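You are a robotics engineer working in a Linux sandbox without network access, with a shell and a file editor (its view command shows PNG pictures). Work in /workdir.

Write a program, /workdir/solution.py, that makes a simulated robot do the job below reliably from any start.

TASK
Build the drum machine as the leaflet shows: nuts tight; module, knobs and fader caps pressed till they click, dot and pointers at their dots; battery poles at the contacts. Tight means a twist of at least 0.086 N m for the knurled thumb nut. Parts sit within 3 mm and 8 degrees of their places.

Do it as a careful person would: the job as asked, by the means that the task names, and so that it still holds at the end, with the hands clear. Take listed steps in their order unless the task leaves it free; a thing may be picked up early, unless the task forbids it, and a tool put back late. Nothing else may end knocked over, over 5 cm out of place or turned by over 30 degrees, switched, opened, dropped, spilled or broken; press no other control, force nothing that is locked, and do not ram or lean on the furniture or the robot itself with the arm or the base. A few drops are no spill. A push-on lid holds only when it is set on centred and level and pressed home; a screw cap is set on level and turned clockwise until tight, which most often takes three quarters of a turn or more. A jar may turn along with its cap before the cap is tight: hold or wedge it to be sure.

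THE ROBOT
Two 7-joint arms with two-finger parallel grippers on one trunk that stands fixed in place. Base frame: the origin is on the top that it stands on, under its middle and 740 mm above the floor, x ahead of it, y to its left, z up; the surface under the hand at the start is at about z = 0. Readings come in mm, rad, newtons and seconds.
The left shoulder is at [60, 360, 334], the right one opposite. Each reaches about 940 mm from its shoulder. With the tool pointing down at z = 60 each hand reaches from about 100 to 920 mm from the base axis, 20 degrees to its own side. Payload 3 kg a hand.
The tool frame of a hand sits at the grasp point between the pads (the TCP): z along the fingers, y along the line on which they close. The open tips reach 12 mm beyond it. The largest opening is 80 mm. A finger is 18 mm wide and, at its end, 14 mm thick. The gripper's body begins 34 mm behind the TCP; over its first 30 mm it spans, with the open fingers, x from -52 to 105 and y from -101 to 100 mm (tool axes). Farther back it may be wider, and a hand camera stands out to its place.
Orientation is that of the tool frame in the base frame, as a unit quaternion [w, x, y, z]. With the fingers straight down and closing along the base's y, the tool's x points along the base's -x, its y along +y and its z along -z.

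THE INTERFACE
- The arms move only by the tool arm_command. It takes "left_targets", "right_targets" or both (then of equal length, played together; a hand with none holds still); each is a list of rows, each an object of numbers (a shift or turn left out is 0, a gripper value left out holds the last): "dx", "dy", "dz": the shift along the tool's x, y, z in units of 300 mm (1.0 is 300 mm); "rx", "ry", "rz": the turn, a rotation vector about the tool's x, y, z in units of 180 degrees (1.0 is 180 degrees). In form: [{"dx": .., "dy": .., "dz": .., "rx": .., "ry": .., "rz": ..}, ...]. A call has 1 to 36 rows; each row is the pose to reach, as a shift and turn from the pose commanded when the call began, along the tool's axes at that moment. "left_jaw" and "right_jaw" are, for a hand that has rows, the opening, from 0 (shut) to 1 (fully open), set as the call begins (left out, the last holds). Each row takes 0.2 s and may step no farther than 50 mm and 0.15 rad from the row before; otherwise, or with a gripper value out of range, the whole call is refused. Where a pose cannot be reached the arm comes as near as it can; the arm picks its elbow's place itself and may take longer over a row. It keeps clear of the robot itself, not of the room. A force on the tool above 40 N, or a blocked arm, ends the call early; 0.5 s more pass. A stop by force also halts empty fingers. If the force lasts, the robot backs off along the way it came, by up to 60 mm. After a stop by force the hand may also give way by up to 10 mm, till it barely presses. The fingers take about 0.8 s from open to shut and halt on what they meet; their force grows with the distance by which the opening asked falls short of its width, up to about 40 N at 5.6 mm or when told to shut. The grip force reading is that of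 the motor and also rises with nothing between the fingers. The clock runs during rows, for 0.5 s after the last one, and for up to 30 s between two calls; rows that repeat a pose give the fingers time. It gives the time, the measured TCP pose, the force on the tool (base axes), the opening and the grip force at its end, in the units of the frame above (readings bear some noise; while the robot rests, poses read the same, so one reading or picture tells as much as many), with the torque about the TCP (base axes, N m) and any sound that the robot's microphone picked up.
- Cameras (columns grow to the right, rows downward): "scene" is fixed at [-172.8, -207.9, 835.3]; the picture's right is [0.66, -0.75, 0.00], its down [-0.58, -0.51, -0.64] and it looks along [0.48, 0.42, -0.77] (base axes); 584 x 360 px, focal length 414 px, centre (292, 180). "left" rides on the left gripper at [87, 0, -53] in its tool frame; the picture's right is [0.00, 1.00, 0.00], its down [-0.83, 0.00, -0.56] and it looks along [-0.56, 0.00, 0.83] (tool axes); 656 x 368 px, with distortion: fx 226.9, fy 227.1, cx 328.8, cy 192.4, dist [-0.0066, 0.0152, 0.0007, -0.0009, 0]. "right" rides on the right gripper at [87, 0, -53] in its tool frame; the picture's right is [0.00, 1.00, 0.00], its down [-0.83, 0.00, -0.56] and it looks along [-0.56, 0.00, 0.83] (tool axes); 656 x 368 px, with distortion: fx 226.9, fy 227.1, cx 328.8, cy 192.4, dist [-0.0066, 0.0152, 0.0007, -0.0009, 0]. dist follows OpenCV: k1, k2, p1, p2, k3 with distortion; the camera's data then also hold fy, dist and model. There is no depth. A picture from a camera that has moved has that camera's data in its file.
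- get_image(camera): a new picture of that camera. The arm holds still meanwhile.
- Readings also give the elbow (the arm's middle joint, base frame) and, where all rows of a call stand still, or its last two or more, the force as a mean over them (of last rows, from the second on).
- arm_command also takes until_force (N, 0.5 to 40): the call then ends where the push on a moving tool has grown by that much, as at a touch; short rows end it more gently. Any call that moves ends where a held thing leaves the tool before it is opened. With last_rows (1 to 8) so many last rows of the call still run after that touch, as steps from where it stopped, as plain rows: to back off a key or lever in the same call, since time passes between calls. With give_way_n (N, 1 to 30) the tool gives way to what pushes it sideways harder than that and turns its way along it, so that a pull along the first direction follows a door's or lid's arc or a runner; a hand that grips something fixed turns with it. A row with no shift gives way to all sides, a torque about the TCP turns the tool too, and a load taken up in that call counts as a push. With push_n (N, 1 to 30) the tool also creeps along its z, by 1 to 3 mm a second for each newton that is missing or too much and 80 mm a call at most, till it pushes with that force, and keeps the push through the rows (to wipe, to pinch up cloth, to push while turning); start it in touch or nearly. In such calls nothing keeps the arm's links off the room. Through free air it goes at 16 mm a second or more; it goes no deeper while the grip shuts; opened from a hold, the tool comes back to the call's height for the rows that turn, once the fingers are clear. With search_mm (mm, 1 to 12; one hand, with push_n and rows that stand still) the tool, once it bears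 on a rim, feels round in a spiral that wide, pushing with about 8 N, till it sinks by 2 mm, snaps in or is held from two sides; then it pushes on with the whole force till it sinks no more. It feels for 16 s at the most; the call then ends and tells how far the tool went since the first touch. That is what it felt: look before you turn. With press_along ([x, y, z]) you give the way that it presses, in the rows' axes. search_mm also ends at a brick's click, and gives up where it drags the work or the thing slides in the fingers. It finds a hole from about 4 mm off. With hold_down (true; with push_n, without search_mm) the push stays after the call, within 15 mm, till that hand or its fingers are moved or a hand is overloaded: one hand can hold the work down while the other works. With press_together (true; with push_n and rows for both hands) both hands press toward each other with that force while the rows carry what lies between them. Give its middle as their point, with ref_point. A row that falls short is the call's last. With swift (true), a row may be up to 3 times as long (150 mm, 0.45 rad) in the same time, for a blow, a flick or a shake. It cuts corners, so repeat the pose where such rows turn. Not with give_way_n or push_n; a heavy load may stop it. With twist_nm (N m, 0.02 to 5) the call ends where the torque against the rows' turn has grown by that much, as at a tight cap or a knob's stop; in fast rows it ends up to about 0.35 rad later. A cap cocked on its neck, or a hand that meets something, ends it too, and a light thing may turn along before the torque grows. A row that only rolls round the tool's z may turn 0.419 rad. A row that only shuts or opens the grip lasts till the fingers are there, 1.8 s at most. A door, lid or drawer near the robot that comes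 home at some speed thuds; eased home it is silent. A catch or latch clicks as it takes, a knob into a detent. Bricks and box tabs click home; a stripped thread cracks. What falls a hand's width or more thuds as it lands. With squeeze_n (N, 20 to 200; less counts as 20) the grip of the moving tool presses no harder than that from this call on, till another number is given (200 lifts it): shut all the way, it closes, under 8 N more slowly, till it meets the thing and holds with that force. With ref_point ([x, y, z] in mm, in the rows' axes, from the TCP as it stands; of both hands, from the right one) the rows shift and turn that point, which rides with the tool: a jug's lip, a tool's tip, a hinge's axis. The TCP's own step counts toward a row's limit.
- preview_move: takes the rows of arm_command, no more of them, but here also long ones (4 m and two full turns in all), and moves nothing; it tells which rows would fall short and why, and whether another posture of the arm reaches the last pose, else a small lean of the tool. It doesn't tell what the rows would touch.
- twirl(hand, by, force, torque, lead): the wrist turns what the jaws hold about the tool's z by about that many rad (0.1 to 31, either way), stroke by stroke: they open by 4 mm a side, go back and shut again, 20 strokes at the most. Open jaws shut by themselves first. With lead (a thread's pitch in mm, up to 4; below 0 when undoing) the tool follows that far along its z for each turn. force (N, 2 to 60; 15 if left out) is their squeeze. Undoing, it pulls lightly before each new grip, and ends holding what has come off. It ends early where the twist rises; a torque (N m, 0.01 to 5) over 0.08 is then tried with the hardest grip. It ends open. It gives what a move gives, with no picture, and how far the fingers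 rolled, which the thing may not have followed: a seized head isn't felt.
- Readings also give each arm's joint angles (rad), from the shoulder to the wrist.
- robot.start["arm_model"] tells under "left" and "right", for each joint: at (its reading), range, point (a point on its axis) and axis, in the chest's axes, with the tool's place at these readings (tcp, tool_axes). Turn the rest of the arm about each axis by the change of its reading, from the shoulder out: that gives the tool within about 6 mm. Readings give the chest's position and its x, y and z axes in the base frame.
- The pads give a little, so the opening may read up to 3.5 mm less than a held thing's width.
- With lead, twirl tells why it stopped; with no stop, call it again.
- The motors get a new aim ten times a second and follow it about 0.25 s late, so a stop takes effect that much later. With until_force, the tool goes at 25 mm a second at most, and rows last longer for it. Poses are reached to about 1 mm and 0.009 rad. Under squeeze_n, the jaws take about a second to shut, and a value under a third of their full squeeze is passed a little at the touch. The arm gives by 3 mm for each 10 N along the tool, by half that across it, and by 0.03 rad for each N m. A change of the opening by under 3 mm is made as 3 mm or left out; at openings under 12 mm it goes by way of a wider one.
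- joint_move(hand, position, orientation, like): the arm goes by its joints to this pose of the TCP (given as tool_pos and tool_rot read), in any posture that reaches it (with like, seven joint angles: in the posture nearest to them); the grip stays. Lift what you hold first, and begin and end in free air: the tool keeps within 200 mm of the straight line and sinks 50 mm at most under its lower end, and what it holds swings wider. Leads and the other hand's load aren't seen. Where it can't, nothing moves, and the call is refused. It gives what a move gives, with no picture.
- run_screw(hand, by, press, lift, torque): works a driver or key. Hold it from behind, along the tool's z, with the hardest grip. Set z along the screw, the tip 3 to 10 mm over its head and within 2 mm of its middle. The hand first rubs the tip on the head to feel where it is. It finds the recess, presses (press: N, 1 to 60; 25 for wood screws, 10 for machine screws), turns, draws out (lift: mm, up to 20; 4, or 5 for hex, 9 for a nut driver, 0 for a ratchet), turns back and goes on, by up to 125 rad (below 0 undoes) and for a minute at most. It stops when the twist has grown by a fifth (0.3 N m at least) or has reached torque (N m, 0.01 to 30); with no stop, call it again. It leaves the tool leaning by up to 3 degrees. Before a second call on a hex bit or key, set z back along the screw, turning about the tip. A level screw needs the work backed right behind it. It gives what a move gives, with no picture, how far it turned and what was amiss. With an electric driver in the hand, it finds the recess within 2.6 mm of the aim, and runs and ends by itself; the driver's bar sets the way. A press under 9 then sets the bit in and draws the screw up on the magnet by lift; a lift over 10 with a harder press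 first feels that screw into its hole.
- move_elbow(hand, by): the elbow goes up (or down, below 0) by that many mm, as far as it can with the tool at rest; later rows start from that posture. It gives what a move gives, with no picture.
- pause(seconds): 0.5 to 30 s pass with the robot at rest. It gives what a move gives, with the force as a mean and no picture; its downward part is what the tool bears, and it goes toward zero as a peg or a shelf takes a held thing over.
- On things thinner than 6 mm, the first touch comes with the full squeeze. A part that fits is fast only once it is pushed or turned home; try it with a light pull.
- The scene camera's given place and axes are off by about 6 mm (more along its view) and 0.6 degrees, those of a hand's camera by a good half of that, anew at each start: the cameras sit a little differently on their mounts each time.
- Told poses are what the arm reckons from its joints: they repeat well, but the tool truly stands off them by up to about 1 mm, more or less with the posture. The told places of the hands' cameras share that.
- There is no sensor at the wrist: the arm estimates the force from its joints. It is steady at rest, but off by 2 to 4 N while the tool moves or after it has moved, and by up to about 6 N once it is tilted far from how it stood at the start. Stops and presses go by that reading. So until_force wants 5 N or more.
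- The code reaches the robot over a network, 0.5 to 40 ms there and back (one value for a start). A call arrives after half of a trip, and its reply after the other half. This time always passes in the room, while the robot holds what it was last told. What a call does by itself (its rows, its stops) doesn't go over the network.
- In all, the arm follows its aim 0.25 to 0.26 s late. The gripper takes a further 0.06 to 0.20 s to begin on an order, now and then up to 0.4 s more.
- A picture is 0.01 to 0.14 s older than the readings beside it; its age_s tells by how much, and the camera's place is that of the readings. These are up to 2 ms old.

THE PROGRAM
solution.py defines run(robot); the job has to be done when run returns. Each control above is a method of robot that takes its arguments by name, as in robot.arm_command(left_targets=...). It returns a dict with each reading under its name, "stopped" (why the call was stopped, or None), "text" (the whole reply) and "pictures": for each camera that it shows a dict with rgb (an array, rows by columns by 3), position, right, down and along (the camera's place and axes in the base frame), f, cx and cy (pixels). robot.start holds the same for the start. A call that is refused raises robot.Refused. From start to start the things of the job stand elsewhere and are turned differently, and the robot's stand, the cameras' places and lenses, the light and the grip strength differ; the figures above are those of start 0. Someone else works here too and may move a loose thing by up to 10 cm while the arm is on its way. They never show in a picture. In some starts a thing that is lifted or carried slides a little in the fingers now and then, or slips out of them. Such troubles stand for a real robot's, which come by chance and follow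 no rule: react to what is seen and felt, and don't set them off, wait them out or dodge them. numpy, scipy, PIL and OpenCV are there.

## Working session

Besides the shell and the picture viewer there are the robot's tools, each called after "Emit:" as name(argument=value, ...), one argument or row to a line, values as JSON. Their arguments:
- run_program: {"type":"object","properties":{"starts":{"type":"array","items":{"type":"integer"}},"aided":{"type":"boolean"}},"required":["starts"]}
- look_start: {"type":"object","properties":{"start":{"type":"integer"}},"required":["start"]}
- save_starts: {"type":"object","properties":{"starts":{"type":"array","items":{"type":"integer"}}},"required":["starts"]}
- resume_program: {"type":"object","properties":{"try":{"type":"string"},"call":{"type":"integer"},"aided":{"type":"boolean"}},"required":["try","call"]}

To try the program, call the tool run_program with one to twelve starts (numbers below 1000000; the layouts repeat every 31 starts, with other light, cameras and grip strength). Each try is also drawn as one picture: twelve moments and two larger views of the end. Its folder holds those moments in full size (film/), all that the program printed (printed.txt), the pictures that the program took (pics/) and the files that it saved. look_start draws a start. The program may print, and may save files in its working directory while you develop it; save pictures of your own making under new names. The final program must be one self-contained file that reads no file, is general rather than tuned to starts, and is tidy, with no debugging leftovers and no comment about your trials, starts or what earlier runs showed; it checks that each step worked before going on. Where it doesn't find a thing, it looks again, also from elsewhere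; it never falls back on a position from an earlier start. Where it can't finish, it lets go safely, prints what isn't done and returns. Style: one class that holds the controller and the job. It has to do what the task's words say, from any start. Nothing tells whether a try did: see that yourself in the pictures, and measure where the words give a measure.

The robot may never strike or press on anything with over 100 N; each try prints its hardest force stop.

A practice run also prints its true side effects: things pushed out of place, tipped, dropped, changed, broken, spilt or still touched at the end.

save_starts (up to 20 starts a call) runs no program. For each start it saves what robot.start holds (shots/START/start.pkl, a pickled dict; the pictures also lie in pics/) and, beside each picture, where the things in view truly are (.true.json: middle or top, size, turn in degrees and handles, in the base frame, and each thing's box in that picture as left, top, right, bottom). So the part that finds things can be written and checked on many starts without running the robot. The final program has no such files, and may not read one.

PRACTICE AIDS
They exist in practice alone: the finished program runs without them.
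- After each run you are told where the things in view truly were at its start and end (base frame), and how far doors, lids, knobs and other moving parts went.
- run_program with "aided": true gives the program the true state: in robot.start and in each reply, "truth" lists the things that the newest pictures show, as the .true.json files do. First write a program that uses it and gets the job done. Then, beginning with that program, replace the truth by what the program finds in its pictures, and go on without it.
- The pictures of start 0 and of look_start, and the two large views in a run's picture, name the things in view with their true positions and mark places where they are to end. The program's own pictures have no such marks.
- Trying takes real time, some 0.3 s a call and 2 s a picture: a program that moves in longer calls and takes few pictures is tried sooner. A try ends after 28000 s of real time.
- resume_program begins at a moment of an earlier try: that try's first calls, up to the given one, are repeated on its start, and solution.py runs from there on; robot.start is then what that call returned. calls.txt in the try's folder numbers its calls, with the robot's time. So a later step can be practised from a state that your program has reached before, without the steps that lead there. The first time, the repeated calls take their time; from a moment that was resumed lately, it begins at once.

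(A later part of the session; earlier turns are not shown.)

```bash
cd /workdir && cat src/30_motion.py src/35_travel.py
```

```text
    # ------------------------------------------------------------------ moves

    def _call(self, control, **arguments):
        try:
            self.state = getattr(self.robot, control)(**arguments)
        except self.robot.Refused as refusal:
            raise self.Trouble(f"{control} was refused: {refusal}") from refusal
        self.clicked |= any(sound in self.state["text"].partition("heard:")[2] for sound in ("snap", "click"))
        for hand, held in self.held.items():
            if held and (self.state[hand + "_width"] < held.width - 5 or "left the tool" in str(self.state["stopped"])):
                self.held[hand], self.lost = None, SimpleNamespace(thing=held.thing, hand=hand)
                raise self.Trouble(f"the {held.thing.kind} slipped out of the fingers")
        return self.state

    def _play(self, hand, poses, opening=None, **options):
        """Takes a hand through poses in one call, and keeps track of the pose last commanded."""
        start = self.aim[hand]
        rows = []
        for pose in poses:
            twist = self._between(start, pose).reshape(2, 3) @ start[:3, :3] / [[300.0], [180.0]]
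            rows.append(dict(zip(("dx", "dy", "dz", "rx", "ry", "rz"), twist.ravel().tolist())))
        options[hand + "_targets"] = rows
        if opening is not None:
            options[hand + "_jaw"] = float(np.clip(opening / FULL_OPENING, 0, 1))
        reply = self._call("arm_command", **options)
        cut = reply["stopped"] or "push_n" in options or "out of reach" in reply["text"]
        self.aim[hand] = self._tool(hand) if cut else poses[-1]
        return reply

    def _line(self, hand, *corners, step=40.0, rest=1, **options):
        """Moves a hand straight from pose to pose, by so many mm a row, and rests at the last for some rows."""
        poses = []
        for start, end in zip((self.aim[hand], *corners), corners):
            twist = self._between(start, end)
            count = int(np.ceil(max(np.linalg.norm(twist[:3]) / step, np.linalg.norm(twist[3:]) / 7.5, 1)))
            poses += [self._twisted(start, twist * row / count) for row in range(1, count + 1)]
        return self._play(hand, poses + poses[-1:] * rest, **options)

    def _align(self, hand, pose):
        """Brings a hand level with a pose more closely than one move does, by coming in anew where it is off."""
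        for _ in range(8):
            miss = self._between(self._tool(hand), pose)[:2]
            off = np.abs(miss) > 0.25
            if not off.any():
                return
            aim = self._shifted(self.aim[hand], *(0.4 * miss * off))
            self._play(hand, [self._shifted(aim, *(-3.0 * np.sign(miss) * off)), aim, aim])

    def _jaws(self, hand, opening, **options):
        self._play(hand, [self.aim[hand]], opening, **options)
        return self.state[hand + "_width"]

    def _swing(self, hand, pose, joints):
        """Goes by the joints to a pose, in the posture given; tells whether the robot took that on."""
        x, y, z, w = Rotation.from_matrix(pose[:3, :3]).as_quat().tolist()
        try:
            reply = self._call("joint_move", hand=hand, position=pose[:3, 3].tolist(), orientation=[w, x, y, z],
                               like=(joints * self.arms[hand].signs).tolist())
        except self.Trouble:
            if self.lost:
                raise
            return False
        self.aim[hand] = self._tool(hand) if reply["stopped"] else pose
        return True

    # ------------------------------------------------------------------ postures and routes

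    def _reach(self, hand, poses, opening=FULL_OPENING, load=None, ignore=(), other_joints=None, near=None):
        """The best posture in which a hand can go straight through some poses, or None.

        It is given for the last pose, with a cost for strain, tight room and the way from near.
        """
        if any(goal.hand == hand and (np.abs(self._between(goal.pose, poses[-1])) < [25] * 3 + [10] * 3).all()
               for goal in self.barred):
            return None
        joints = self._solve(hand, poses[0])
        joints = joints[(np.abs(joints[:, 2]) < 1.8) & (joints[:, 1] > -0.9)]
        if not len(joints):
            return None
        joints = joints[np.argsort(self._strain(hand, joints))]
        joints = np.vstack([joints[:2], joints[2::4]])[:60]
        cost = np.zeros(len(joints))
        for index, pose in enumerate(poses):
            if index:
                options = self._solve(hand, pose)
                if not len(options):
                    return None
                apart = np.abs(joints[:, None] - options).sum(2)
                joints, cost = options[apart.argmin(1)], np.where(apart.min(1) < 1.3, cost, np.inf)
            middles, radii = self._spheres(hand, joints, opening, load)
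            robot = self._robot_gap(hand, middles, radii, other_joints)
            floor = (middles[..., 2] - radii)[:, :len(ARM_SPHERES)].min(1)
            room = np.minimum(self._room_gap(middles, radii, ignore), floor - 2)
            cost += (self._strain(hand, joints) + 4 * np.maximum(1 - robot / (SWING_GAP + 20), 0) ** 2
                     + 3 * np.maximum(1 - room / 15, 0) ** 2) / len(poses)
            cost[(robot < ROBOT_GAP) | (room < ROOM_GAP)] = np.inf
            if not np.isfinite(cost).any():
                return None
        if near is not None:
            cost += 0.08 * np.abs(joints - near).sum(1)
        return SimpleNamespace(cost=cost.min(), joints=joints[cost.argmin()], pose=poses[-1], hand=hand)

    @staticmethod
    def _cheapest(options):
        return min((option for option in options if option), key=lambda option: option.cost, default=None)

    def _carried(self, hand):
        """The hand's opening, and points in its frame that outline what it holds."""
        held = self.held[hand]
        return self.state[hand + "_width"], held and self._outline(held.thing.kind, held.pose)

    def _outline(self, kind, pose):
        rings = [self._ring(length, width or length, x, y, z)
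                 for length, width, foot, top, x, y, _ in SOLIDS[kind] for z in ((foot,) if kind == "plate" else (foot, top))]
        return self._apply(pose, np.vstack([self._along(ring, 25.0)[:, :3] for ring in rings] + rings))

    def _leg(self, hand, start, end):
        """The least gaps, to the robot and to the room, on the straight way between two postures."""
        ends = self._chain(hand, [start, end]).tool[:, :3, 3]
        count = int(max(np.abs(end - start).max() / 0.07, np.linalg.norm(ends[1] - ends[0]) / 14, 1)) + 2
        joints = np.linspace(start, end, count)
        middles, radii = self._spheres(hand, joints, *self._carried(hand))
        floor = (middles[..., 2] - radii).min(1)
        tools = self._chain(hand, joints).tool
        astray = np.linalg.norm(tools[:, :3, 3] - np.linspace(*ends, count), axis=1).max()
        tame = astray < 150 and tools[:, 2, 3].min() > ends[:, 2].min() - 30 and tools[:, 2, 2].max() < -0.6
        robot = self._robot_gap(hand, middles, radii).min()
        tame &= robot > SWING_GAP or abs(end[4] - start[4]) < 0.9
        return SimpleNamespace(robot=robot, tame=tame, tools=tools,
                               room=min(self._room_gap(middles, radii).min(), floor.min() - 5))

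    def _stopovers(self, hand, start, end, count):
        """Postures with the tool down, scattered along the way between two others."""
        random = np.random.default_rng(count)
        found = []
        for share in np.clip(random.uniform(-0.25, 1.25, count), 0, 1):
            scatter = random.uniform(0, count / 200)
            joints = start + share * (end - start)
            tool = self._chain(hand, joints).tool[0]
            x, y, yaw = [*tool[:2, 3], self._yaw(tool)] + scatter * random.normal(0, [130, 130, 40])
            height = max(tool[2, 3], 2 * CARRY_HEIGHT * random.uniform(0.6, 1.0)) + 300 * random.uniform() ** 2
            found += self._nearest(hand, self._down(x, y, min(height, 600), yaw), joints + scatter * random.normal(0, 0.4, 7))
        return found

    def _nearest(self, hand, pose, joints):
        """The posture for a pose that is most like another, in a list that is empty if there is none."""
        options = self._solve(hand, pose)
        return list(options[np.argsort(np.abs(options - joints).sum(1) + 0.3 * self._strain(hand, options))[:1]])

    def _exits(self, hand, joints):
        """Postures a little way off from one, and those by which a wrist that is turned over turns back."""
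        tool = self._chain(hand, joints).tool[0]
        found = [near for x, y, z in product((-70, 0, 70), (-70, 0, 70), (0, 45))
                 for near in self._nearest(hand, self._shifted(tool, x, y, z), joints)]
        if abs(joints[4]) > 1.2:
            toward = np.arctan2(*(tool[:2, 3] - self.arms[hand].shoulder[:2])[::-1])
            middle = self.arms[hand].limits[6].mean()
            found += [(toward + turn, 0.1, 0.0, 2.5, np.sign(joints[4]) * 2.75 * share, 0.54 - 1.08 * share,
                       last + (middle - last) * (1 - share) / 2)
                      for turn in (-1.0, -0.5, 0.0, 0.5, 1.0) for share in (0.0, 0.5, 1.0) for last in (joints[6], middle)]
        return found

    def _roomy(self, hand, postures):
        """Those of some postures that have room about them."""
        postures = np.reshape(postures, (-1, 7))
        middles, radii = self._spheres(hand, postures, *self._carried(hand))
        return postures[(self._robot_gap(hand, middles, radii) > ROBOT_GAP + 15) & (self._room_gap(middles, radii) > WAY_GAP)]

    def _route(self, hand, goal):
        """The quickest chain of postures to a goal whose legs are all clear, as (posture, leg)."""
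        start = self._joints(hand)
        ends = [self._leg(hand, joints, joints) for joints in (start, goal)]
        nodes = np.array([start, goal])
        legs = {}
        for count, longest in ((0, np.inf), (50, np.inf), (200, 1.5), (300, 1.2)):
            if count:
                exits = self._exits(hand, start) + self._exits(hand, goal) if len(nodes) == 2 else []
                nodes = np.vstack([nodes, self._roomy(hand, exits + self._stopovers(hand, start, goal, count))])
            places = self._chain(hand, nodes).tool[:, :3, 3]
            spans = np.abs(nodes[:, None] - nodes).max(2)
            costs = 1.0 + spans + 0.002 * np.linalg.norm(places[:, None] - places, axis=2)
            costs[(spans > longest) | (np.abs(nodes[:, None, 4] - nodes[:, 4]) > (1.6 if count else 3.5))] = np.inf
            for _ in range(1 + count):
                before = shortest_path(costs, indices=0, return_predecessors=True)[1]
                if before[1] < 0:
                    break
                chain = [1]
                while chain[0]:
                    chain.insert(0, before[chain[0]])
                pairs = list(zip(chain, chain[1:]))
                for pair in pairs:
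                    leg = legs[pair] = legs.get(pair) or self._leg(hand, *nodes[list(pair)])
                    tight = [ends[node] for node in pair if node < 2]
                    if (not leg.tame or leg.room < min([WAY_GAP] + [end.room - 1.5 for end in tight])
                            or leg.robot < min([ROBOT_GAP + 12] + [end.robot - 3 for end in tight])):
                        costs[pair] = np.inf
                if all(np.isfinite(costs[pair]) for pair in pairs):
                    return [(nodes[pair[1]], legs[pair]) for pair in pairs]
        raise self.Trouble(f"the {hand} hand has no clear way")

    def _travel(self, goal):
        """Takes a hand to a goal as _reach gives it: by the joints, or by rows close to the robot."""
        hand = goal.hand
        try:
            route = self._route(hand, goal.joints)
            self.parked.discard(hand)
            for joints, leg in route:
                pose = goal.pose if joints is route[-1][0] else leg.tools[-1]
                if leg.robot < SWING_GAP or not self._swing(hand, pose, joints):
                    self._follow(hand, [*leg.tools[1:-1], pose])
                self._expect_at(hand, pose)
        except self.Trouble:
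            self.barred += [] if self.lost else [goal]
            raise

    def _follow(self, hand, poses):
        """Goes by rows along a dense trail of poses."""
        rows = [self.aim[hand]]
        for pose, after in zip(poses, poses[1:]):
            step = self._between(rows[-1], after)
            if np.linalg.norm(step[:3]) > 40 or np.linalg.norm(step[3:]) > 8:
                rows.append(pose)
        rows.append(poses[-1])
        rows = [self._twisted(start, self._between(start, end) * share) for start, end in zip(rows, rows[1:])
                for share in ((0.5, 1.0) if np.linalg.norm(self._between(start, end)[3:]) > 8 else (1.0,))]
        for first in range(0, len(rows), 18):
            if self._play(hand, rows[first:first + 18])["stopped"]:
                return

    def _expect_at(self, hand, pose):
        miss = self._between(self._tool(hand), pose)
        if self.state["stopped"] or np.linalg.norm(miss[:3]) > 6 or np.linalg.norm(miss[3:]) > 4:
            raise self.Trouble(f"the {hand} hand did not arrive: {self.state['stopped'] or 'it fell short'}")

    def _rest_posture(self, hand, point):
        """A posture up and out of the way, with the shoulder's slim side turned to a point."""
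        arm = self.arms[hand]
        toward = np.arctan2(*(point[:2] - arm.shoulder[:2])[::-1])
        turn = arm.side * np.clip(arm.side * toward, -1.7, 0.3)
        outward = arm.side * 0.95 - turn
        return np.array([turn, -0.12, outward, 1.1, 0.0, 2.04 + 0.12 * np.cos(outward), 0.0])

    def _park(self, hand, point):
        if hand in self.parked and np.linalg.norm(point[:2] - self.arms[hand].shoulder[:2]) > 480:
            return
        joints = self._rest_posture(hand, point)
        if np.abs(joints - self._joints(hand)).max() > 0.15:
            self._travel(SimpleNamespace(hand=hand, joints=joints, pose=self._chain(hand, joints).tool[0]))
        self.parked.add(hand)

    def _look(self, hand, x, y, height=SURVEY_HEIGHT):
        """A picture from about straight above a point, or None if the camera cannot get there."""
        poses = [self._down(0, 0, 0, yaw, pitch) for yaw in range(0, 360, 30) for pitch in (30, 10)]
        poses = [self._shifted(pose, *([x, y, height] - pose[:3, :3] @ CAMERA)) for pose in poses]
        for pitched in (poses[::2], poses[1::2]):
            goal = self._cheapest(self._reach(hand, [pose], *self._carried(hand), near=self._joints(hand))
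                                  for pose in pitched)
            if goal:
                self._travel(goal)
                return self._snap(hand)
        return None
```

```bash
cd /workdir && cat src/40_vision.py src/45_case.py
```

```text
    # ------------------------------------------------------------------ pictures and model fits

    def _snap(self, camera):
        picture = self.robot.get_image(camera=camera)["pictures"][camera]
        rgb = picture["rgb"].astype(np.float32)
        view = SimpleNamespace(
            camera=camera, rgb=cv2.GaussianBlur(rgb, (0, 0), 0.6),
            light=cv2.GaussianBlur((rgb / 255) ** GAMMA, (0, 0), 0.6),
            centre=np.array(picture["position"], float),
            axes=np.stack([picture["right"], picture["down"], picture["along"]], 1),
            focal=np.array([picture["f"], picture.get("fy", picture["f"])]),
            middle=np.array([picture["cx"], picture["cy"]]),
            dist=np.array(picture.get("dist", np.zeros(5)), float), tool=None, width=0.0)
        if camera in HANDS:
            view.tool, view.width = self._tool(camera), self.state[camera + "_width"]
        return view

    def _eye(self, view, mount=None):
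        """Place and axes of a view's camera, corrected by how it sits on its mount."""
        mount = self.mount[view.camera] if mount is None else mount
        return view.centre + view.axes @ mount[:3], view.axes @ cv2.Rodrigues(np.radians(mount[3:]))[0]

    def _project(self, view, points, mount=None):
        """Pixels of points; those behind or far beside the camera land far outside the picture."""
        centre, axes = self._eye(view, mount)
        local = (np.asarray(points) - centre) @ axes
        depth = np.maximum(local[..., 2], 1.0)
        x, y = local[..., 0] / depth, local[..., 1] / depth
        k1, k2, p1, p2, k3 = view.dist
        square = np.minimum(x * x + y * y, 3.2)
        gain = 1 + square * (k1 + square * (k2 + square * k3))
        near = square < 3.2
        bent = np.stack([x * gain + near * (2 * p1 * x * y + p2 * (square + 2 * x * x)),
                         y * gain + near * (2 * p2 * x * y + p1 * (square + 2 * y * y))], -1)
        return np.clip(bent * view.focal + view.middle, -5000, 5000)

    def _backproject(self, view, pixel, height):
        """The point at a height that a pixel shows."""
        (fx, fy), (cx, cy) = view.focal, view.middle
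        lens = np.array([[fx, 0, cx], [0, fy, cy], [0, 0, 1]])
        x, y = cv2.undistortPoints(np.array([[pixel]], float), lens, view.dist)[0, 0]
        centre, axes = self._eye(view)
        ray = axes @ [x, y, 1.0]
        return centre + ray * (height - centre[2]) / min(ray[2], -1e-3)

    def _paint(self, view, hulls, grow=0):
        """Mask of the pixels covered by convex point sets."""
        mask = np.zeros(view.rgb.shape[:2], np.uint8)
        for points in hulls:
            pixels = cv2.convexHull(np.round(self._project(view, points) * 8).astype(np.int32))
            cv2.fillConvexPoly(mask, pixels, 1, shift=3)
        if grow:
            mask = cv2.dilate(mask, np.ones((2 * grow + 1,) * 2, np.uint8))
        return mask > 0

    def _hulls(self, kind, pose, shapes=SOLIDS):
        return [self._apply(pose, self._corners(solid)) for solid in shapes[kind]]

    def _finger_mask(self, view):
        """Pixels hidden by the camera's own fingers."""
        if view.tool is None:
            return np.zeros(view.rgb.shape[:2], bool)
        pieces = [[(9, 0, 12), (9, 14, 12), (9, 0, -5), (9, 14, -5)],
                  [(9, 8, -5), (9, 15, -5), (11, 10, -22), (11, 27, -22), (11, 10, -45), (11, 27, -45)]]
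        return self._paint(view, [
            self._apply(view.tool, [(face * x, side * (y + view.width / 2), z)
                                    for x, y, z in piece for face in (1, -1)])
            for piece in pieces for side in (1, -1)], grow=3)

    @staticmethod
    def _sample(image, pixels):
        pixels = np.asarray(pixels, np.float32)
        return cv2.remap(image, pixels[..., 0], pixels[..., 1], cv2.INTER_LINEAR,
                         borderMode=cv2.BORDER_REPLICATE)

    @staticmethod
    def _lookup(mask, pixels, outside):
        """A mask's values at pixels, and a given value at or beyond the picture's border."""
        column, row = np.moveaxis(np.round(pixels).astype(int), -1, 0)
        within = (column > 2) & (column < mask.shape[1] - 3) & (row > 2) & (row < mask.shape[0] - 3)
        return np.where(within, mask[row * within, column * within], outside)

    def _across(self, view, poses, edges, mount=None):
        """The pixels of a model's edge points in one or many poses, and the ways along and out of the edges."""
        pixels, ahead = (self._project(view, points @ np.swapaxes(poses[..., :3, :3], -1, -2) + poses[..., None, :3, 3], mount)
                         for points in (edges[:, :3], edges[:, :3] + 0.2 * edges[:, 3:]))
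        way = (ahead - pixels) / (np.linalg.norm(ahead - pixels, axis=-1, keepdims=True) + 1e-9)
        return pixels, way, way[..., ::-1] * [-1, 1]

    def _hunt(self, shots, pose, ways, turns=(0,)):
        """The pose, shifted by some multiples of given ways and turned, that puts its edges on the strongest steps."""
        shifts = np.array([np.sum(parts, 0) for parts in product(*(np.outer(counts, way) for way, counts in ways))])
        best = -np.inf, pose
        for turn in turns:
            poses = np.tile(pose @ self._pose(yaw=turn), (len(shifts), 1, 1))
            poses[:, :3, 3] += shifts
            scores = np.zeros(len(poses))
            for view, image, edges, hidden in shots:
                pixels, _, out = self._across(view, poses, edges(pose))
                inner, outer = (self._sample(image, pixels + side * out) ** (1 / GAMMA) for side in (-1, 1))
                step = np.linalg.norm(inner - outer, axis=2) if image.ndim == 3 else np.maximum(inner - outer, 0)
                scores += np.where(self._lookup(hidden, pixels, True), 0.15, np.sqrt(np.minimum(step, 0.25))).sum(1)
            best = max(best, (scores.max(), poses[scores.argmax()]), key=lambda pair: pair[0])
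        return best[1]

    def _edge_hits(self, view, image, pose, edges, reach, hidden, mount):
        """Searches across each model edge for the step in the picture that belongs to it.

        In an image of one channel the inner side has to be the brighter one; in a colour image
        the step is sought between the colours on its two sides.
        """
        pixels, way, out = self._across(view, pose, edges, mount)
        offsets = np.arange(-reach - 1.5, reach + 1.51, 0.25)
        across = pixels[:, None] + offsets[:, None] * out[:, None]
        profile = sum(self._sample(image, across + step * way[:, None]) for step in (-1, 0, 1)) / 3
        level = profile.reshape(len(profile), -1).mean(1) + 0.004
        profile = (profile.T * 255 / GAMMA * level ** (1 / GAMMA - 1)).T
        if profile.ndim == 3:
            contrast = profile[:, :4].mean(1) - profile[:, -4:].mean(1)
            contrast /= np.linalg.norm(contrast, axis=1, keepdims=True) + 1e-6
            profile = np.einsum("nkc,nc->nk", profile, contrast)
        fall = profile[:, :-8] - profile[:, 8:]
        best = fall.argmax(1)
        peak = np.clip(best, 2, fall.shape[1] - 3)
        before, top, after = (fall[np.arange(len(peak)), peak + step] for step in (-2, 0, 2))
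        offset = offsets[4 + peak] + 0.25 * (before - after) / np.minimum(before - 2 * top + after, -1e-3)
        visible = ~self._lookup(hidden, pixels, True)
        return SimpleNamespace(edges=edges, pixels=pixels + offset[:, None] * out, out=out, visible=visible,
                               good=visible & (best == peak) & (top > 7))

    def _fit(self, shots, pose, freedoms, reaches, mount=None, stiffness=0.0):
        """Fits a pose, and a camera's mount if one is given, to the edges in some pictures.

        A shot is (view, image, function giving the model's edges for a pose, hidden pixels), and
        the freedoms are twists. Returns the pose, the mount and the share of edges that match.
        """
        freedoms = np.array(freedoms, float).reshape(-1, 6)
        count = len(freedoms)
        values = np.zeros(count + (0 if mount is None else 6))
        prior = np.r_[np.full(count, stiffness), [0.1] * 3, [1.0] * 3][:len(values)] + 1e-3

        def unpack(values):
            return (self._twisted(pose, values[:count] @ freedoms),
                    None if mount is None else mount + values[count:])

        def misses(values):
            placed, seat = unpack(values)
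            return np.concatenate([
                ((self._project(shot[0], self._apply(placed, hit.edges[hit.good, :3]), seat)
                  - hit.pixels[hit.good]) * hit.out[hit.good]).sum(1) for shot, hit in zip(shots, hits)])

        for reach in reaches:
            placed, seat = unpack(values)
            hits = [self._edge_hits(view, image, placed, edges(placed), reach, hidden, seat)
                    for view, image, edges, hidden in shots]
            for _ in range(3):
                miss = misses(values)
                slope = np.stack([(misses(values + step) - miss) / 0.01 for step in 0.01 * np.eye(len(values))], 1)
                weight = 1 / (1 + (miss / max(0.5, reach / 4)) ** 2)
                values = values - np.linalg.solve((slope.T * weight) @ slope + np.diag(prior),
                                                  (slope.T * weight) @ miss + prior * values)
        matched = int((np.abs(misses(values)) < 1.0).sum())
        placed, seat = unpack(values)
        return SimpleNamespace(pose=placed, mount=seat, matched=matched,
                               share=matched / max(1, sum(hit.visible.sum() for hit in hits)))


    # ------------------------------------------------------------------ models to fit

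    def _part_shots(self, view, kind):
        """Shots of a part: of its top's rim, which no shadow blurs, and of its mark."""
        hidden = self._finger_mask(view)
        if kind == "plate":
            return [(view, view.light.min(2), lambda pose: self._plate_edges(view, pose), hidden)]
        rim = self._rim(SOLIDS[kind][0], 1.5)
        shots = [(view, view.light, lambda pose: rim, hidden)]
        if kind in MARKS:
            mark = MARKS[kind]
            edges = self._along(self._ring(*mark.shape)[::mark.sign], 0.7, margin=0.3 * bool(mark.shape[1]))
            edges = edges[edges[:, 1] < 7.5] if kind == "knob" else edges
            shots.append((view, view.light[..., mark.channel].copy(), lambda pose: edges, hidden))
        return shots

    def _rim(self, solid, spacing):
        """Edge points round the top of a solid, half way over its rounded edge."""
        length, width, _, top, x, y, radius = solid
        ring = self._ring(length - 0.6 * radius, width and width - 0.6 * radius, x, y, top - 0.3 * radius)
        return self._along(ring, spacing, margin=(radius + 0.5) * bool(width))

    def _plate_edges(self, view, pose):
        """The plate's printed dots, and those edges of its face that hide their own walls."""
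        top = SOLIDS["plate"][0][3]
        openings = [self._ring(32.2, 32.2, x, y, top) for x, y in SWITCHES]
        openings += [self._ring(5.3, 60.3, x, 0.0, top) for x, _ in STEMS]
        rows = np.vstack([self._along(self._ring(*SOLIDS["plate"][0][:2], z=top), 4.0, margin=2.0)]
                         + [self._along(ring[::-1], 2.5, margin=1.0) for ring in openings]
                         + [self._along(self._ring(8.4, 0, x, y, top)[::-1], 2.0) for x, y in SHAFTS])
        toward = self._apply(np.linalg.inv(pose), self._eye(view)[0]) - rows[:, :3]
        rows = rows[toward[:, 0] * rows[:, 4] < toward[:, 1] * rows[:, 3]]
        return np.vstack([rows] + [self._along(self._ring(4.1, 0, x, 82.75, top)[::-2], 2.0) for x, _ in SHAFTS])

    def _board_edges(self):
        """Outlines of the bright things on the case's board."""
        rings = [self._ring(15.7, 15.7, x, y, 30.3) for x, y in SWITCHES]
        rings += [self._ring(9.4, 71.4, x, 0.0, 32.7) for x, _ in STEMS]
        rings.append(self._ring(37.6, 17.7, *SOCKET, 21.6))
        straight = [self._along(ring, 3.0, margin=2.0) for ring in rings]
        round_ = [self._along(self._ring(15.1, 0, x, y, 30.3), 3.0) for x, y in SHAFTS]
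        return np.vstack(straight + round_)

    def _case_shots(self, view, hide=()):
        """Shots of the case's face as it is by now, the board or the plate, and of its cheeks."""
        steps = STEPS[:len(self.done) + self.placed]
        fitted = [hull for step in steps if step.kind != "plate" for hull in self._hulls(step.kind, self._seat(step))]
        hidden = self._finger_mask(view) | self._paint(view, [*hide, *fitted], grow=2)
        rims = np.vstack([self._rim(solid, 5.0) for solid in SOLIDS["case"]])
        cheeks = view, view.light, lambda pose: rims, hidden
        for step in steps:
            if step.kind == "plate":
                return [(view, view.light.min(2), lambda pose: self._plate_edges(
                    view, pose @ self._pose(*step.seat)) + [*step.seat, 0, 0, 0], hidden), cheeks]
        board = self._board_edges()
        return [(view, view.light[..., 0].copy(), lambda pose: board, hidden), cheeks]

    def _seat(self, step, turn=0.0):
        return self.case.pose @ self._pose(*step.seat, turn)
```

```bash
cd /workdir && cat src/48_find.py src/50_survey.py
```

```text
    # ------------------------------------------------------------------ finding things

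    def _tint(self, view):
        """Adds to a view how its pixels differ from the table: in red, in blue and in brightness.

        The three are logarithms, and the first two, taken against green, give hue and saturation.
        """
        if hasattr(view, "tint"):
            return view
        logs = np.log(view.rgb + 6)
        tint = np.dstack([logs[..., 0] - logs[..., 1], logs[..., 2] - logs[..., 1], logs.mean(2)])
        if view.camera not in self.table_tint:
            counts, reds, blues = np.histogram2d(tint[..., 0].ravel(), tint[..., 1].ravel(), 40,
                                                 [(-0.35, 0.02), (-0.6, -0.1)])
            red, blue = np.unravel_index(ndimage.gaussian_filter(counts, 1.5).argmax(), counts.shape)
            like = np.hypot(tint[..., 0] - reds[red], tint[..., 1] - blues[blue]) < 0.07
            self.table_tint[view.camera] = np.median(tint[like], 0)
        view.tint = tint = tint - self.table_tint[view.camera]
        view.fingers = self._finger_mask(view)
        like = np.hypot(tint[..., 0], tint[..., 1]) < 0.09
        if like.mean() > 0.1:
            tint[..., 2] -= np.median(tint[like, 2])
        cast = np.minimum(tint[..., :2] @ SHADOW_CAST, -0.24 * tint[..., 2]).clip(0, 0.3)
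        tint[..., :2] -= cast[..., None] * SHADOW_CAST
        view.saturation = np.hypot(tint[..., 0], tint[..., 1])
        view.hue = np.degrees(np.arctan2(tint[..., 1], tint[..., 0]))
        view.table = (view.saturation < 0.09) & (np.abs(tint[..., 2] + 0.3) < 0.95) & ~view.fingers
        view.table = cv2.medianBlur(view.table.astype(np.uint8), 3) > 0
        return view

    def _coloured(self, view, colour):
        if colour == "black":
            return (view.saturation < 0.3) & (view.tint[..., 2] < -0.25) & ~view.table & ~view.fingers
        low, high, least = COLOURS[colour]
        mask = ((view.hue - low) % 360 < high - low) & (view.saturation > least) & ~view.fingers
        return mask & ~self._coloured(view, "red") if colour == "orange" else mask

    def _blobs(self, view, colour, shown=True):
        """The patches of a colour, each with its convex outline and the share of table around it."""
        size = int(np.clip(2 * view.focal[0] / view.centre[2], 1, 4))
        kernel = cv2.getStructuringElement(cv2.MORPH_ELLIPSE, (2 * size + 1,) * 2)
        mask = cv2.morphologyEx((self._coloured(view, colour) & shown).astype(np.uint8), cv2.MORPH_CLOSE, kernel)
        mask = cv2.morphologyEx(mask, cv2.MORPH_OPEN, cv2.getStructuringElement(cv2.MORPH_CROSS, (3, 3)))
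        for contour in cv2.findContours(mask, cv2.RETR_LIST, cv2.CHAIN_APPROX_SIMPLE)[0]:
            hull = cv2.convexHull(contour)[:, 0].astype(np.float32)
            area = cv2.contourArea(hull)
            if area > 14 and -cv2.contourArea(contour, oriented=True) > 0.6 * area:
                moments = cv2.moments(hull)
                middle = np.array([moments["m10"], moments["m01"]]) / moments["m00"]
                rim = self._along(np.c_[hull - middle, np.zeros(len(hull))], 2.0)[:, :2]
                rim += rim / np.linalg.norm(rim, axis=1, keepdims=True) * (2.5 + size)
                free = self._lookup(view.table, middle + rim, False).mean()
                yield SimpleNamespace(hull=hull, area=area, middle=middle, free=free)

    def _match(self, view, blob, kind, level=0.0):
        """The pose in which a part that stands at some level covers a patch best, and how well."""
        corners = self._corners(*SOLIDS[kind])
        inside = corners.mean(0)
        place = self._backproject(view, blob.middle, level + inside[2])
        best = 0.0, None
        for yaw in range(0, SYMMETRY[kind] or 1, 6):
            pose = self._pose(yaw=yaw)
            pose[:3, 3] = place - pose[:3, :3] @ inside
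            hull = cv2.convexHull(self._project(view, self._apply(pose, corners)).astype(np.float32))
            area = cv2.contourArea(hull)
            if not 0.35 < blob.area / max(area, 1) < 2.2:
                break
            common = cv2.intersectConvexConvex(hull, blob.hull)[0]
            best = max(best, (common / (area + blob.area - common), pose), key=lambda pair: pair[0])
        return best

    def _sightings(self, view, sorts=STOCK):
        """The small parts that a view shows on the table."""
        self._tint(view)
        case = self._paint(view, self._hulls("case", self.case.pose, BULK))
        found = []
        for colour in sorted({colour for _, colour in sorts}):
            for blob in self._blobs(view, colour):
                if self._lookup(case, blob.middle, False):
                    continue
                for kind in [kind for kind, own in sorts if own == colour and blob.free > 0.3]:
                    cover, pose = self._match(view, blob, kind)
                    if cover > 0.45:
                        found.append(SimpleNamespace(kind=kind, colour=colour, pose=pose, view=view,
                                                     score=cover * min(1.0, 0.3 + blob.free)))
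        return found

    def _parts_in(self, views, sorts=STOCK):
        """The small parts that several views agree on, the surest first."""
        sightings = sorted((seen for view in views for seen in self._sightings(view, sorts)),
                           key=lambda seen: -seen.score)
        parts = []
        while sightings:
            part = sightings[0]
            same = [seen for seen in sightings if self._sort(seen) == self._sort(part) and self._apart(seen, part) < 16]
            sightings = [seen for seen in sightings if not any(seen is other for other in same)]
            weights = [seen.score * (seen.view.centre[2] / np.linalg.norm(seen.view.centre - seen.pose[:3, 3])) ** 4
                       for seen in same]
            place = np.average([seen.pose[:3, 3] for seen in same], 0, weights)
            part = self._thing(*self._sort(part), same[np.argmax(weights)].pose.copy(), sum(seen.score for seen in same))
            part.pose[:3, 3] = place
            for view in views:
                pixel = self._project(view, place + [0, 0, 8])
                if not any(seen.view is view for seen in same) and not self._lookup(view.fingers, pixel, True):
                    part.score -= 0.6 if self._lookup(view.table, pixel, False) else 0.2
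            parts.append(part)
        kept = []
        for part in sorted(parts, key=lambda part: -part.score - (part.kind == "battery")):
            if part.score > 0.3 and all(self._distance(other, part.pose[:3, 3]) > 6 for other in kept):
                kept.append(part)
        return kept

    @staticmethod
    def _thing(kind, colour, pose, score=1.0):
        """A thing of the kit.

        doubts counts the close looks that did not bear it out. It is astray if it does not stand
        upright on the table, and axis is what it was last tipped about.
        """
        return SimpleNamespace(kind=kind, colour=colour, pose=pose, score=score, measured=False, doubts=0,
                               astray=False, axis=np.zeros(3))

    @staticmethod
    def _sort(part):
        return part.kind, part.colour

    @staticmethod
    def _apart(one, other):
        return np.linalg.norm(one.pose[:2, 3] - other.pose[:2, 3])

    def _grid(self, height):
        """The middles of the map's cells, at a height."""
        cells = np.moveaxis(np.indices(MAP_SHAPE), 0, -1) * MAP_CELL + MAP_CORNER
        return np.dstack([cells, np.full(MAP_SHAPE, height)])

    def _rectangles(self, views, length, width, height, count):
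        """The poses in which a rectangle at some height best fills a gap in the table that views show."""
        grid = self._grid(height)
        pixels = [self._project(self._tint(view), grid) for view in views]
        table = np.sum([self._lookup(view.table, at, False) for view, at in zip(views, pixels)], 0)
        seen = np.sum([~self._lookup(view.fingers, at, True) for view, at in zip(views, pixels)], 0)
        filled = np.maximum((seen - 3 * table) / np.maximum(seen, 1), -1).astype(np.float32)
        around = np.moveaxis(np.indices((71, 71)) - 35, 0, -1) * MAP_CELL
        yaws = np.arange(0, 180, 3)
        scores = []
        for yaw in yaws:
            out = (np.abs(around @ self._pose(yaw=yaw)[:2, :2]) - [length / 2, width / 2]).max(2)
            kernel = np.where(out < -20, 0.15, np.clip(-out / 5, -1, 1) * (out < 15)).astype(np.float32)
            scores.append(cv2.filter2D(filled, -1, kernel / np.abs(kernel).sum()))
        best = np.max(scores, 0)
        peaks = np.argwhere((best == ndimage.maximum_filter(best, 9)) & (best > 0.3))
        peaks = sorted(map(tuple, peaks), key=lambda cell: -best[cell])[:count]
        return [self._pose(*grid[cell][:2], 0.0, yaws[np.argmax(scores, 0)[cell]]) for cell in peaks]

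    def _find_large(self, kind, views):
        """The empty case or the loose plate: the best fit among the gaps of its size, or None."""
        length, width, height = (234.0, 186.0, 30.0) if kind == "case" else (208.0, 180.0, 3.0)
        fits = []
        for guess in self._rectangles(views, length, width, height, 6):
            showing = sorted(views, key=lambda view: -self._showing(view, guess))[:2]
            for view in showing:
                shots = self._case_shots(view) if kind == "case" else self._part_shots(view, kind)
                fits += [self._fit(shots, guess @ self._pose(yaw=yaw), ON_TABLE, (7, 5, 3, 2, 2)) for yaw in (0, 180)]
        best = max(fits, key=lambda fit: fit.share * fit.matched, default=None)
        return self._thing(kind, "cream", best.pose, best.share) if best and best.share > 0.55 else None

    def _showing(self, view, pose):
        """How much of a large thing a view shows, and how squarely."""
        points = self._apply(pose, [(x, y, 20) for x in range(-100, 101, 40) for y in range(-80, 81, 40)])
        shown = ~self._lookup(self._tint(view).fingers, self._project(view, points), True)
        return shown.mean() ** 2 * view.centre[2] / np.linalg.norm(view.centre - pose[:3, 3])

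    def _carve(self, views):
        """Takes out of the map all that lies on or above the lines of sight to the bare table."""
        for view in views:
            patches = ndimage.label(ndimage.binary_erosion(self._tint(view).table, np.ones((3, 3))))[0]
            bare = (patches > 0) & (np.bincount(patches.ravel())[patches] > 2500)
            cells = np.argwhere(self.solid)
            points = np.c_[cells[:, 1:] * MAP_CELL + MAP_CORNER, MAP_LEVELS[cells[:, 0]]]
            passed = self._lookup(bare, self._project(view, points), False) & (points[:, 2] < view.centre[2] - 30)
            self.solid[tuple(cells[passed].T)] = False
            self.solid = np.logical_and.accumulate(self.solid)
        ground = self._grid(0.0)
        depths = np.flatnonzero((~self.solid[0]).sum(1) >= 12)
        self.wall = max(self.wall, ground[depths.max(initial=0), 0, 0])
        own = ground[..., 0] < 60
        for arm in self.arms.values():
            own |= np.linalg.norm(ground[..., :2] - arm.shoulder[:2], axis=2) < 100
        self.solid[:, own | (np.linalg.norm(ground, axis=2) < 90)] = False
        self._unmap(self._things())
        self._slope_leaflets(ground[..., 0])
        self._unmap([])

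    def _unmap(self, things):
        """Takes things of the kit out of the map, and works out the distances to what is left in it."""
        ground = self._grid(0.0)
        for thing in things:
            small = thing.kind in SYMMETRY
            covered = self._distance(thing, ground) < (14 if small else 22)
            footprint = self._distance(thing, ground + [0, 0, 8]) < 3
            if small and self.solid[MAP_LEVELS == 30][0][covered].sum() > footprint.sum():
                covered &= ~self.solid[MAP_LEVELS == 70][0]
            self.solid[:, covered] = False
        for level, solid in zip(self.distances, self.solid):
            level[:] = (cv2.distanceTransform((~solid).astype(np.uint8), cv2.DIST_L2, 5) - 0.5) * MAP_CELL

    def _mapped(self, part):
        """The height of what the map holds at a part's place."""
        row, column = np.clip(np.round((part.pose[:2, 3] - MAP_CORNER) / MAP_CELL).astype(int), 0, np.array(MAP_SHAPE) - 1)
        return MAP_LEVELS[self.solid[:, row, column]].max(initial=0)

    def _slope_leaflets(self, depth):
        """Cuts the map back to the leaning faces of the leaflets, known by their long, straight feet."""
        before_wall = self.solid[0, depth[:, 0] < self.wall - 45]
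        fronts = depth[np.maximum(len(before_wall) - np.logical_and.accumulate(before_wall[::-1]).sum(0), 0), 0]
        places, counts = np.unique(fronts[(fronts > 300) & (fronts < self.wall - 100)], return_counts=True)
        if counts.max(initial=0) > 20:
            foot = places[counts.argmax()]
            along = ndimage.binary_closing(np.abs(fronts - foot) <= 15, np.ones(12))
            along = ndimage.binary_opening(along, np.ones(30))
            face = (depth - foot + 5) / np.tan(np.radians(LEAFLET_LEAN))
            self.solid[(MAP_LEVELS[:, None, None] > np.maximum(face - 5, 0)) & (depth > foot - 16) & along] = False
    # ------------------------------------------------------------------ survey

    def _rise(self):
        """Takes both hands from where they start to a height that clears all that stands about."""
        for hand in HANDS:
            x, _, z = self.aim[hand][:3, 3]
            self._line(hand, self._shifted(self.aim[hand], x=min(0, 590 - x), z=max(0, 370 - z)), rest=0)

    def _take_over(self, hand, point):
        """Gets the other arm out of the way of work at a point."""
        self._park(self._other(hand), point)

    def _survey(self):
        """Maps the room, finds the kit and calibrates both cameras."""
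        self._rise()
        views = []
        for hand in HANDS:
            self._take_over(hand, np.array([320.0, 60.0]))
            views += filter(None, [self._look(hand, x, y) for x, y in SURVEY_SPOTS[hand]])
        self.case = self._find_large("case", views)
        if not self.case:
            raise self.Trouble("the case is not to be seen")
        self._carve(views)
        for hand in reversed(HANDS):
            self._calibrate(hand, [view for view in views if view.camera == hand])
        self.loose = list(filter(None, [self._find_large("plate", views)]))
        for part in self._parts_in(views):
            if sum(self._sort(part) == self._sort(other) for other in self.loose) < STOCK[self._sort(part)]:
                self.loose.append(part)
        self.solid[:] = True
        self._carve(views)

    def _calibrate(self, hand, views):
        """Finds how a hand's camera sits on its mount, from several sides of the empty case."""
        far = [self._case_shots(view)[0] for view in views if self._showing(view, self.case.pose) > 0.4]
        near = [self._case_shots(view)[0] for view in self._circle([hand], self.case.pose, 2)]
        rough = self._fit(far or near, self.case.pose, ON_TABLE, (7, 5, 3, 2), np.zeros(6))
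        fit = self._fit(far + near, rough.pose, ON_TABLE, (12, 8, 6, 4, 3, 2, 2), rough.mount)
        if fit.share < 0.5:
            raise self.Trouble(f"the {hand} camera's pictures of the case do not agree")
        self.case.pose, self.mount[hand] = fit.pose, fit.mount

    def _circle(self, hands, pose, count):
        """Close pictures of a place on the table, from sides that lie far apart."""
        goals = []
        for hand, yaw, (x, y) in product(hands, range(0, 360, 45), [(0, 0), (60, 0), (-60, 0), (0, 50), (0, -50)]):
            goal = self._reach(hand, [pose @ self._down(x, y, 115, yaw)], near=self._joints(hand),
                               other_joints=self._rest_posture(self._other(hand), pose[:3, 3]))
            if goal:
                goal.cost += np.hypot(x, y) / 100 + 2 * (hand in self.parked)
                goals.append(goal)
        if not goals:
            raise self.Trouble("no camera can get close enough")
        views = []
        for _ in range(count):
            goal = self._cheapest(goals)
            views.append(self._view_from(goal))
            for other in goals:
                other.cost += 1.5 * (1 + goal.pose[:3, 0] @ other.pose[:3, 0]) ** 2 + 2 * (other.hand != goal.hand)
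        return views

    def _view_from(self, goal):
        """Takes a hand to a goal and gives its camera's picture from there, once it is at rest."""
        self._take_over(goal.hand, goal.pose[:3, 3])
        self._travel(goal)
        self._play(goal.hand, [self.aim[goal.hand]])
        return self._snap(goal.hand)
```

```bash
cd /workdir && cat src/55_plan.py src/60_watch.py
```

```text
    # ------------------------------------------------------------------ plans

    def _grip(self, kind, yaw, lean=0.0):
        """A tool pose on a part, in the part's frame."""
        height = HANDLING[kind].tips + 5 * np.cos(np.radians(lean)) + 9 * abs(np.sin(np.radians(lean)))
        middle = HANDLE if kind == "plate" else (0.0, 0.0)
        return self._down(*middle, height, yaw, lean) @ self._pose(z=5 - TIP)

    @staticmethod
    def _span(kind, grip):
        """The width of a part between the fingers."""
        length, width = SOLIDS[kind][kind == "plate"][:2]
        length = BATTERY_LENGTH if kind == "battery" else length
        return np.abs(grip[:2, 1]) @ [length, width] if width else length

    def _dip(self, hand, pose, foot, opening, ignore, near=None):
        """The goal from which a hand goes straight down to a pose, where its part's foot is that high."""
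        for top in (CARRY_HEIGHT, LOW_CARRY_HEIGHT):
            poses = [self._raised(pose, share * (top - foot)) for share in (0.0, 0.5, 1.0)]
            goal = self._reach(hand, poses, opening, ignore=ignore, near=near,
                               other_joints=self._rest_posture(self._other(hand), pose[:3, 3]))
            if goal or np.linalg.norm(pose[:2, 3] - self.arms[hand].shoulder[:2]) > 300:
                return goal
        return None

    def _raised(self, pose, height):
        """A tool pose drawn up by some height, and back a little if the tool leans."""
        return self._shifted(pose, *(-height * pose[:2, 2]), height)

    def _picks(self, hand, part, yaws, leans=(0,), ignore=()):
        """The ways in which a hand can take a part."""
        picks = []
        for yaw, lean in product(yaws, leans):
            grip = self._grip(part.kind, yaw, lean)
            opening = self._span(part.kind, grip) + 2 * GRIP_ROOM
            pick = self._dip(hand, part.pose @ grip, part.pose[2, 3], opening, [part, *ignore], self._joints(hand))
            if pick:
                askew = 2.0 * bool(SYMMETRY.get(part.kind) and yaw % 90)
                vars(pick).update(part=part, yaw=yaw, lean=lean, grip=grip, opening=opening,
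                                  cost=pick.cost + abs(lean) / 15 + askew)
                picks.append(pick)
        return picks

    def _seatings(self, hand, step):
        """The ways in which a hand can bring a part to a step's seat: the one that it holds, or any."""
        way, held = HANDLING[step.kind], self.held[hand]
        beside = step.kind == "pad" and any(
            other.seat[1:] == step.seat[1:] and abs(other.seat[0] - step.seat[0]) < 50 for other in self.done)
        if held:
            grips = [self._pose(yaw=turn) @ np.linalg.inv(held.pose) for turn in range(0, 360, way.turn)]
        else:
            grips = [self._grip(step.kind, yaw) for yaw in way.grips]
        seatings = []
        for grip in grips:
            if beside and abs(grip[0, 1]) > 0.5:
                continue
            seating = self._dip(hand, self._seat(step) @ grip, step.seat[2], self._span(step.kind, grip) + way.free,
                                [self.case], self._joints(hand) if held else None)
            if seating and step.kind == "nut":
                back, on = self._stroke(hand, seating.joints, self._rest_posture(self._other(hand), seating.pose[:3, 3]))
                seating.cost += 400 / (back + on) - on / 400 if back + on >= 60 and on >= 30 else np.inf
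            if seating and np.isfinite(seating.cost):
                seating.grip, seating.yaw = grip, round(self._yaw(grip))
                seatings.append(seating)
        return seatings

    def _stroke(self, hand, joints, other_joints=None):
        """By how many degrees a hand in some posture can roll anticlockwise and clockwise."""
        rolls = np.arange(-260, 261, 5)
        sweep = joints + np.outer(np.radians(rolls), np.eye(7)[6])
        middles, radii = self._spheres(hand, sweep, 30.0)
        limits = self.arms[hand].limits[6]
        clear = ((self._robot_gap(hand, middles, radii, other_joints) > ROBOT_GAP + 4)
                 & (self._room_gap(middles, radii, [self.case]) > 8)
                 & (np.abs(sweep[:, 6] - limits.mean()) < np.ptp(limits) / 2 - 0.6))
        stretches = ndimage.label(clear | (rolls == 0))[0]
        window = rolls[stretches == stretches[rolls == 0]]
        return -window[0], window[-1]

    def _plan(self, parts, step, seatings, ignore=()):
        """The cheapest way to take one of some parts straight to a step's seat, or None."""
        way = HANDLING[step.kind]
        return self._cheapest(
            SimpleNamespace(pick=pick, seating=seating, spot=None,
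                            cost=pick.cost + seating.cost + 0.3 * np.abs(pick.joints - seating.joints).sum()
                            + (hand in self.parked) - part.measured)
            for hand in HANDS if seatings[hand] for part in parts
            for pick in self._picks(hand, part, way.grips, ignore=ignore)
            for seating in seatings[hand] if (seating.yaw - pick.yaw) % way.turn == 0)

    def _spots(self, part, yaw, hands):
        """Free places on the table for a part, the handiest first for some hands."""
        places = np.array(list(product(range(140, 560, 20), range(-600, 701, 20), [0.0])))
        outline = self._outline(part.kind, self._pose(yaw=yaw)) * [1, 1, 0]
        points = places[:, None] + np.vstack([outline, outline / 2, outline[:1] * 0]) + [0, 0, 3]
        radii = np.zeros(points.shape[1])
        bases = np.vstack([self._base_spheres(hand) for hand in HANDS])
        room = np.minimum(self._room_gap(points, radii, [part]), self._gap(points, radii, bases))
        cost = np.linalg.norm(places - part.pose[:3, 3], axis=1) - 3 * np.minimum(room, 60)
        for hand in HANDS:
            reach = np.linalg.norm(places[:, :2] - self.arms[hand].shoulder[:2], axis=1)
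            cost += 3 * np.maximum(320 - reach, (reach - 730) * (hand in hands)).clip(0)
        cost += 3 * np.maximum(220 - np.linalg.norm(places, axis=1), 0)
        cost[room < (8 if part.kind == "plate" else 28)] = np.inf
        return [self._pose(*places[index], yaw) for index in np.argsort(cost)[:30:5] if np.isfinite(cost[index])]

    def _relay_plan(self, parts, step, seatings):
        """A way to set one of some parts down where it can be taken straight to a step's seat, or None."""
        yaws = range(0, 360, 30 if step.kind in ("nut", "knob", "pad") else 90)
        picks = [pick for hand in HANDS for part in parts
                 for pick in self._picks(hand, part, yaws, (0, -15, 15, -28, 30, 48))]
        finisher = self._cheapest(seatings["left"] + seatings["right"]).hand
        for pick, turn in product(sorted(picks, key=lambda pick: pick.cost)[:5], (0, 30, -30, 90, -90, 180)):
            relays = []
            for spot in self._spots(pick.part, self._yaw(pick.part.pose) + turn, (pick.hand, finisher)):
                drop = self._dip(pick.hand, spot @ pick.grip, 0.0, pick.opening, [pick.part], pick.joints)
                plan = drop and self._plan([self._thing(*self._sort(step), spot)], step, seatings, [pick.part])
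                if plan:
                    relays.append(SimpleNamespace(pick=pick, drop=drop, spot=spot, cost=drop.cost + plan.cost
                                                  + 0.3 * np.abs(drop.joints - pick.joints).sum()))
            if relays:
                return self._cheapest(relays)
        return None

    # ------------------------------------------------------------------ keeping track

    def _of_sort(self, sort, things):
        return [thing for thing in things if self._sort(thing) == sort]

    def _missing(self, sort):
        """How many parts of a sort are not accounted for."""
        known = [part for part in self.loose if not part.doubts] + [held.thing for held in self.held.values() if held]
        return STOCK.get(sort, 1) - len(self._of_sort(sort, known + self.done))

    def _update(self, view):
        """Brings the small parts' places up to date with a picture: someone may have moved one."""
        def pixel(part):
            return self._project(view, part.pose[:3, 3] + [0, 0, 8])

        def plain(part):
            steep = np.linalg.norm(view.centre - part.pose[:3, 3]) < 2 * view.centre[2]
            return part.kind != "plate" and not part.astray and steep and not self._lookup(view.fingers, pixel(part), True)

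        seen = list(filter(plain, self._parts_in([view])))
        for part in list(filter(plain, self.loose)):
            same = [other for other in self._of_sort(self._sort(part), seen) if self._apart(other, part) < 16]
            if same and self._apart(same[0], part) > 6:
                part.pose, part.measured = self._alike(part.kind, same[0].pose, part.pose), False
            elif not same and self._lookup(view.table, pixel(part), False):
                self._forget(part)
        for part in seen:
            sort = self._sort(part)
            wanted = len(self._of_sort(sort, self.done)) < STOCK[sort] and self._missing(sort) >= 0
            new = all(self._distance(other, part.pose[:3, 3]) > 6 for other in self.loose)
            if wanted and new and part.score > 0.6 and self._mapped(part) < 40:
                self.loose.append(part)
                self._unmap([part])

    def _forget(self, part):
        self.loose = [other for other in self.loose if other is not part]

    def _alike(self, kind, pose, like):
        """Of the poses that are all one for a kind of part, the one turned most like another."""
        turn = SYMMETRY[kind] or 1e-3
        return pose @ self._pose(yaw=turn * np.round((self._yaw(like) - self._yaw(pose)) / turn))

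    def _locate(self, view, kind, pose, ways, turn=0):
        """Fits a part to a picture: shifted along some ways by some steps, and turned within a range.

        The plate is large enough to be fitted in all six freedoms.
        """
        shots = self._part_shots(view, kind)
        if kind == "plate":
            return self._fit(shots, pose, np.eye(6), (9, 6, 3, 2), stiffness=0.5)
        turn *= kind != "nut"
        pose = self._hunt(shots, pose, ways, np.arange(-turn / 2, turn / 2 + 1, 4))
        freedoms = [(*way, 0, 0, 0) for way, _ in ways] + [(0, 0, 0, *30 * pose[:3, 2])] * bool(turn)
        fit = self._fit(shots, pose, freedoms, (2, 1.5), stiffness=0.3)
        if kind in MARKS and kind != "battery":
            fine = self._fit(shots[1:], fit.pose, freedoms, (1.5, 1.5), stiffness=3.0)
            fit.pose, fit.share = fine.pose, min(fit.share + 0.2, fine.share)
        return fit

    def _measure(self, view, part):
        """Finds just how a part lies on the table."""
        ways = [(way, np.arange(-10, 11)) for way in np.eye(3)[:2]]
        fit = self._locate(view, part.kind, part.pose, ways, HANDLING[part.kind].turn)
        if fit.share < SURE:
            part.astray = True
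            if part.kind == "plate":
                self._forget(part)
            raise self.Trouble(f"the {part.colour} {part.kind} is not as it was seen")
        part.pose, part.measured, part.doubts = fit.pose, True, 0

    def _on_seat(self, view, step):
        """The pose of a step's part if a picture shows it on its seat or a little above it, else None."""
        ways = [(np.eye(3)[2], np.arange(-2, 7, 0.5)), (view.tool[:3, 1], np.arange(-2, 2.5, 0.5))]
        fit = self._locate(view, step.kind, self._seat(step), ways, 360 if step.kind == "knob" else 24)
        if step.kind == "plate":
            return fit.pose if fit.share > SURE else None
        length, width, _, top, x, y, _ = SOLIDS[step.kind][0]
        face = self._apply(fit.pose, self._along(self._ring(0.65 * length, 0.65 * width, x, y, top), 1.0)[:, :3])
        coloured = self._lookup(self._coloured(self._tint(view), step.colour), self._project(view, face), False)
        return fit.pose if coloured.mean() > 0.55 else None

    def _track_case(self, view, hide=()):
        """Finds just how the case stands, for the hand that took a picture over it; tells whether it is there.

        A little height and tilt are let in as well: they take up the arm's own errors in this posture.
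        """
        shots = self._case_shots(view, hide)
        level = self._pose(*self.case.pose[:2, 3], 0.0, self._yaw(self.case.pose))
        fit = self._fit(shots, level, ON_TABLE, (7, 4, 2, 2))
        if fit.share < SURE:
            self._find_case(view.camera)
            return False
        self.case.pose = self._fit(shots[:1], fit.pose, np.diag([1, 1, 0.75, 0.2, 0.2, 1]), (2, 2), stiffness=2.0).pose
        return True

    def _find_case(self, hand):
        """Looks for the case from high above, near its last place."""
        x, y = self.case.pose[:2, 3]
        for dx, dy in ((0, 0), (80, -80), (80, 80)):
            view = self._look(hand, x + dx, y + dy)
            case = view and self._find_large("case", [view])
            if case:
                self.case.pose = case.pose
                return
        raise self.Trouble("the case is not to be seen")

    def _search(self, sort, first=()):
        """Looks for a missing part of some sort: from some spots first, then all over the table."""
        hands = sorted(HANDS, key=self.parked.__contains__)
        examined = []
        for hand, *spot in [*first, *((hand, *spot) for hand in hands for spot in SURVEY_SPOTS[hand])]:
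            self._take_over(hand, np.array(spot))
            view = self._look(hand, *spot)
            if view and sort[0] == "plate":
                self.loose += filter(None, [self._find_large("plate", [view])])
            elif view:
                self._update(view)
                for part in self._suspects(view, sort):
                    if self._missing(sort) > 0 and all(self._apart(part, other) > 25 for other in examined):
                        examined.append(part)
                        self.loose += [part] * self._examine(part)
            if self._missing(sort) <= 0:
                return
```

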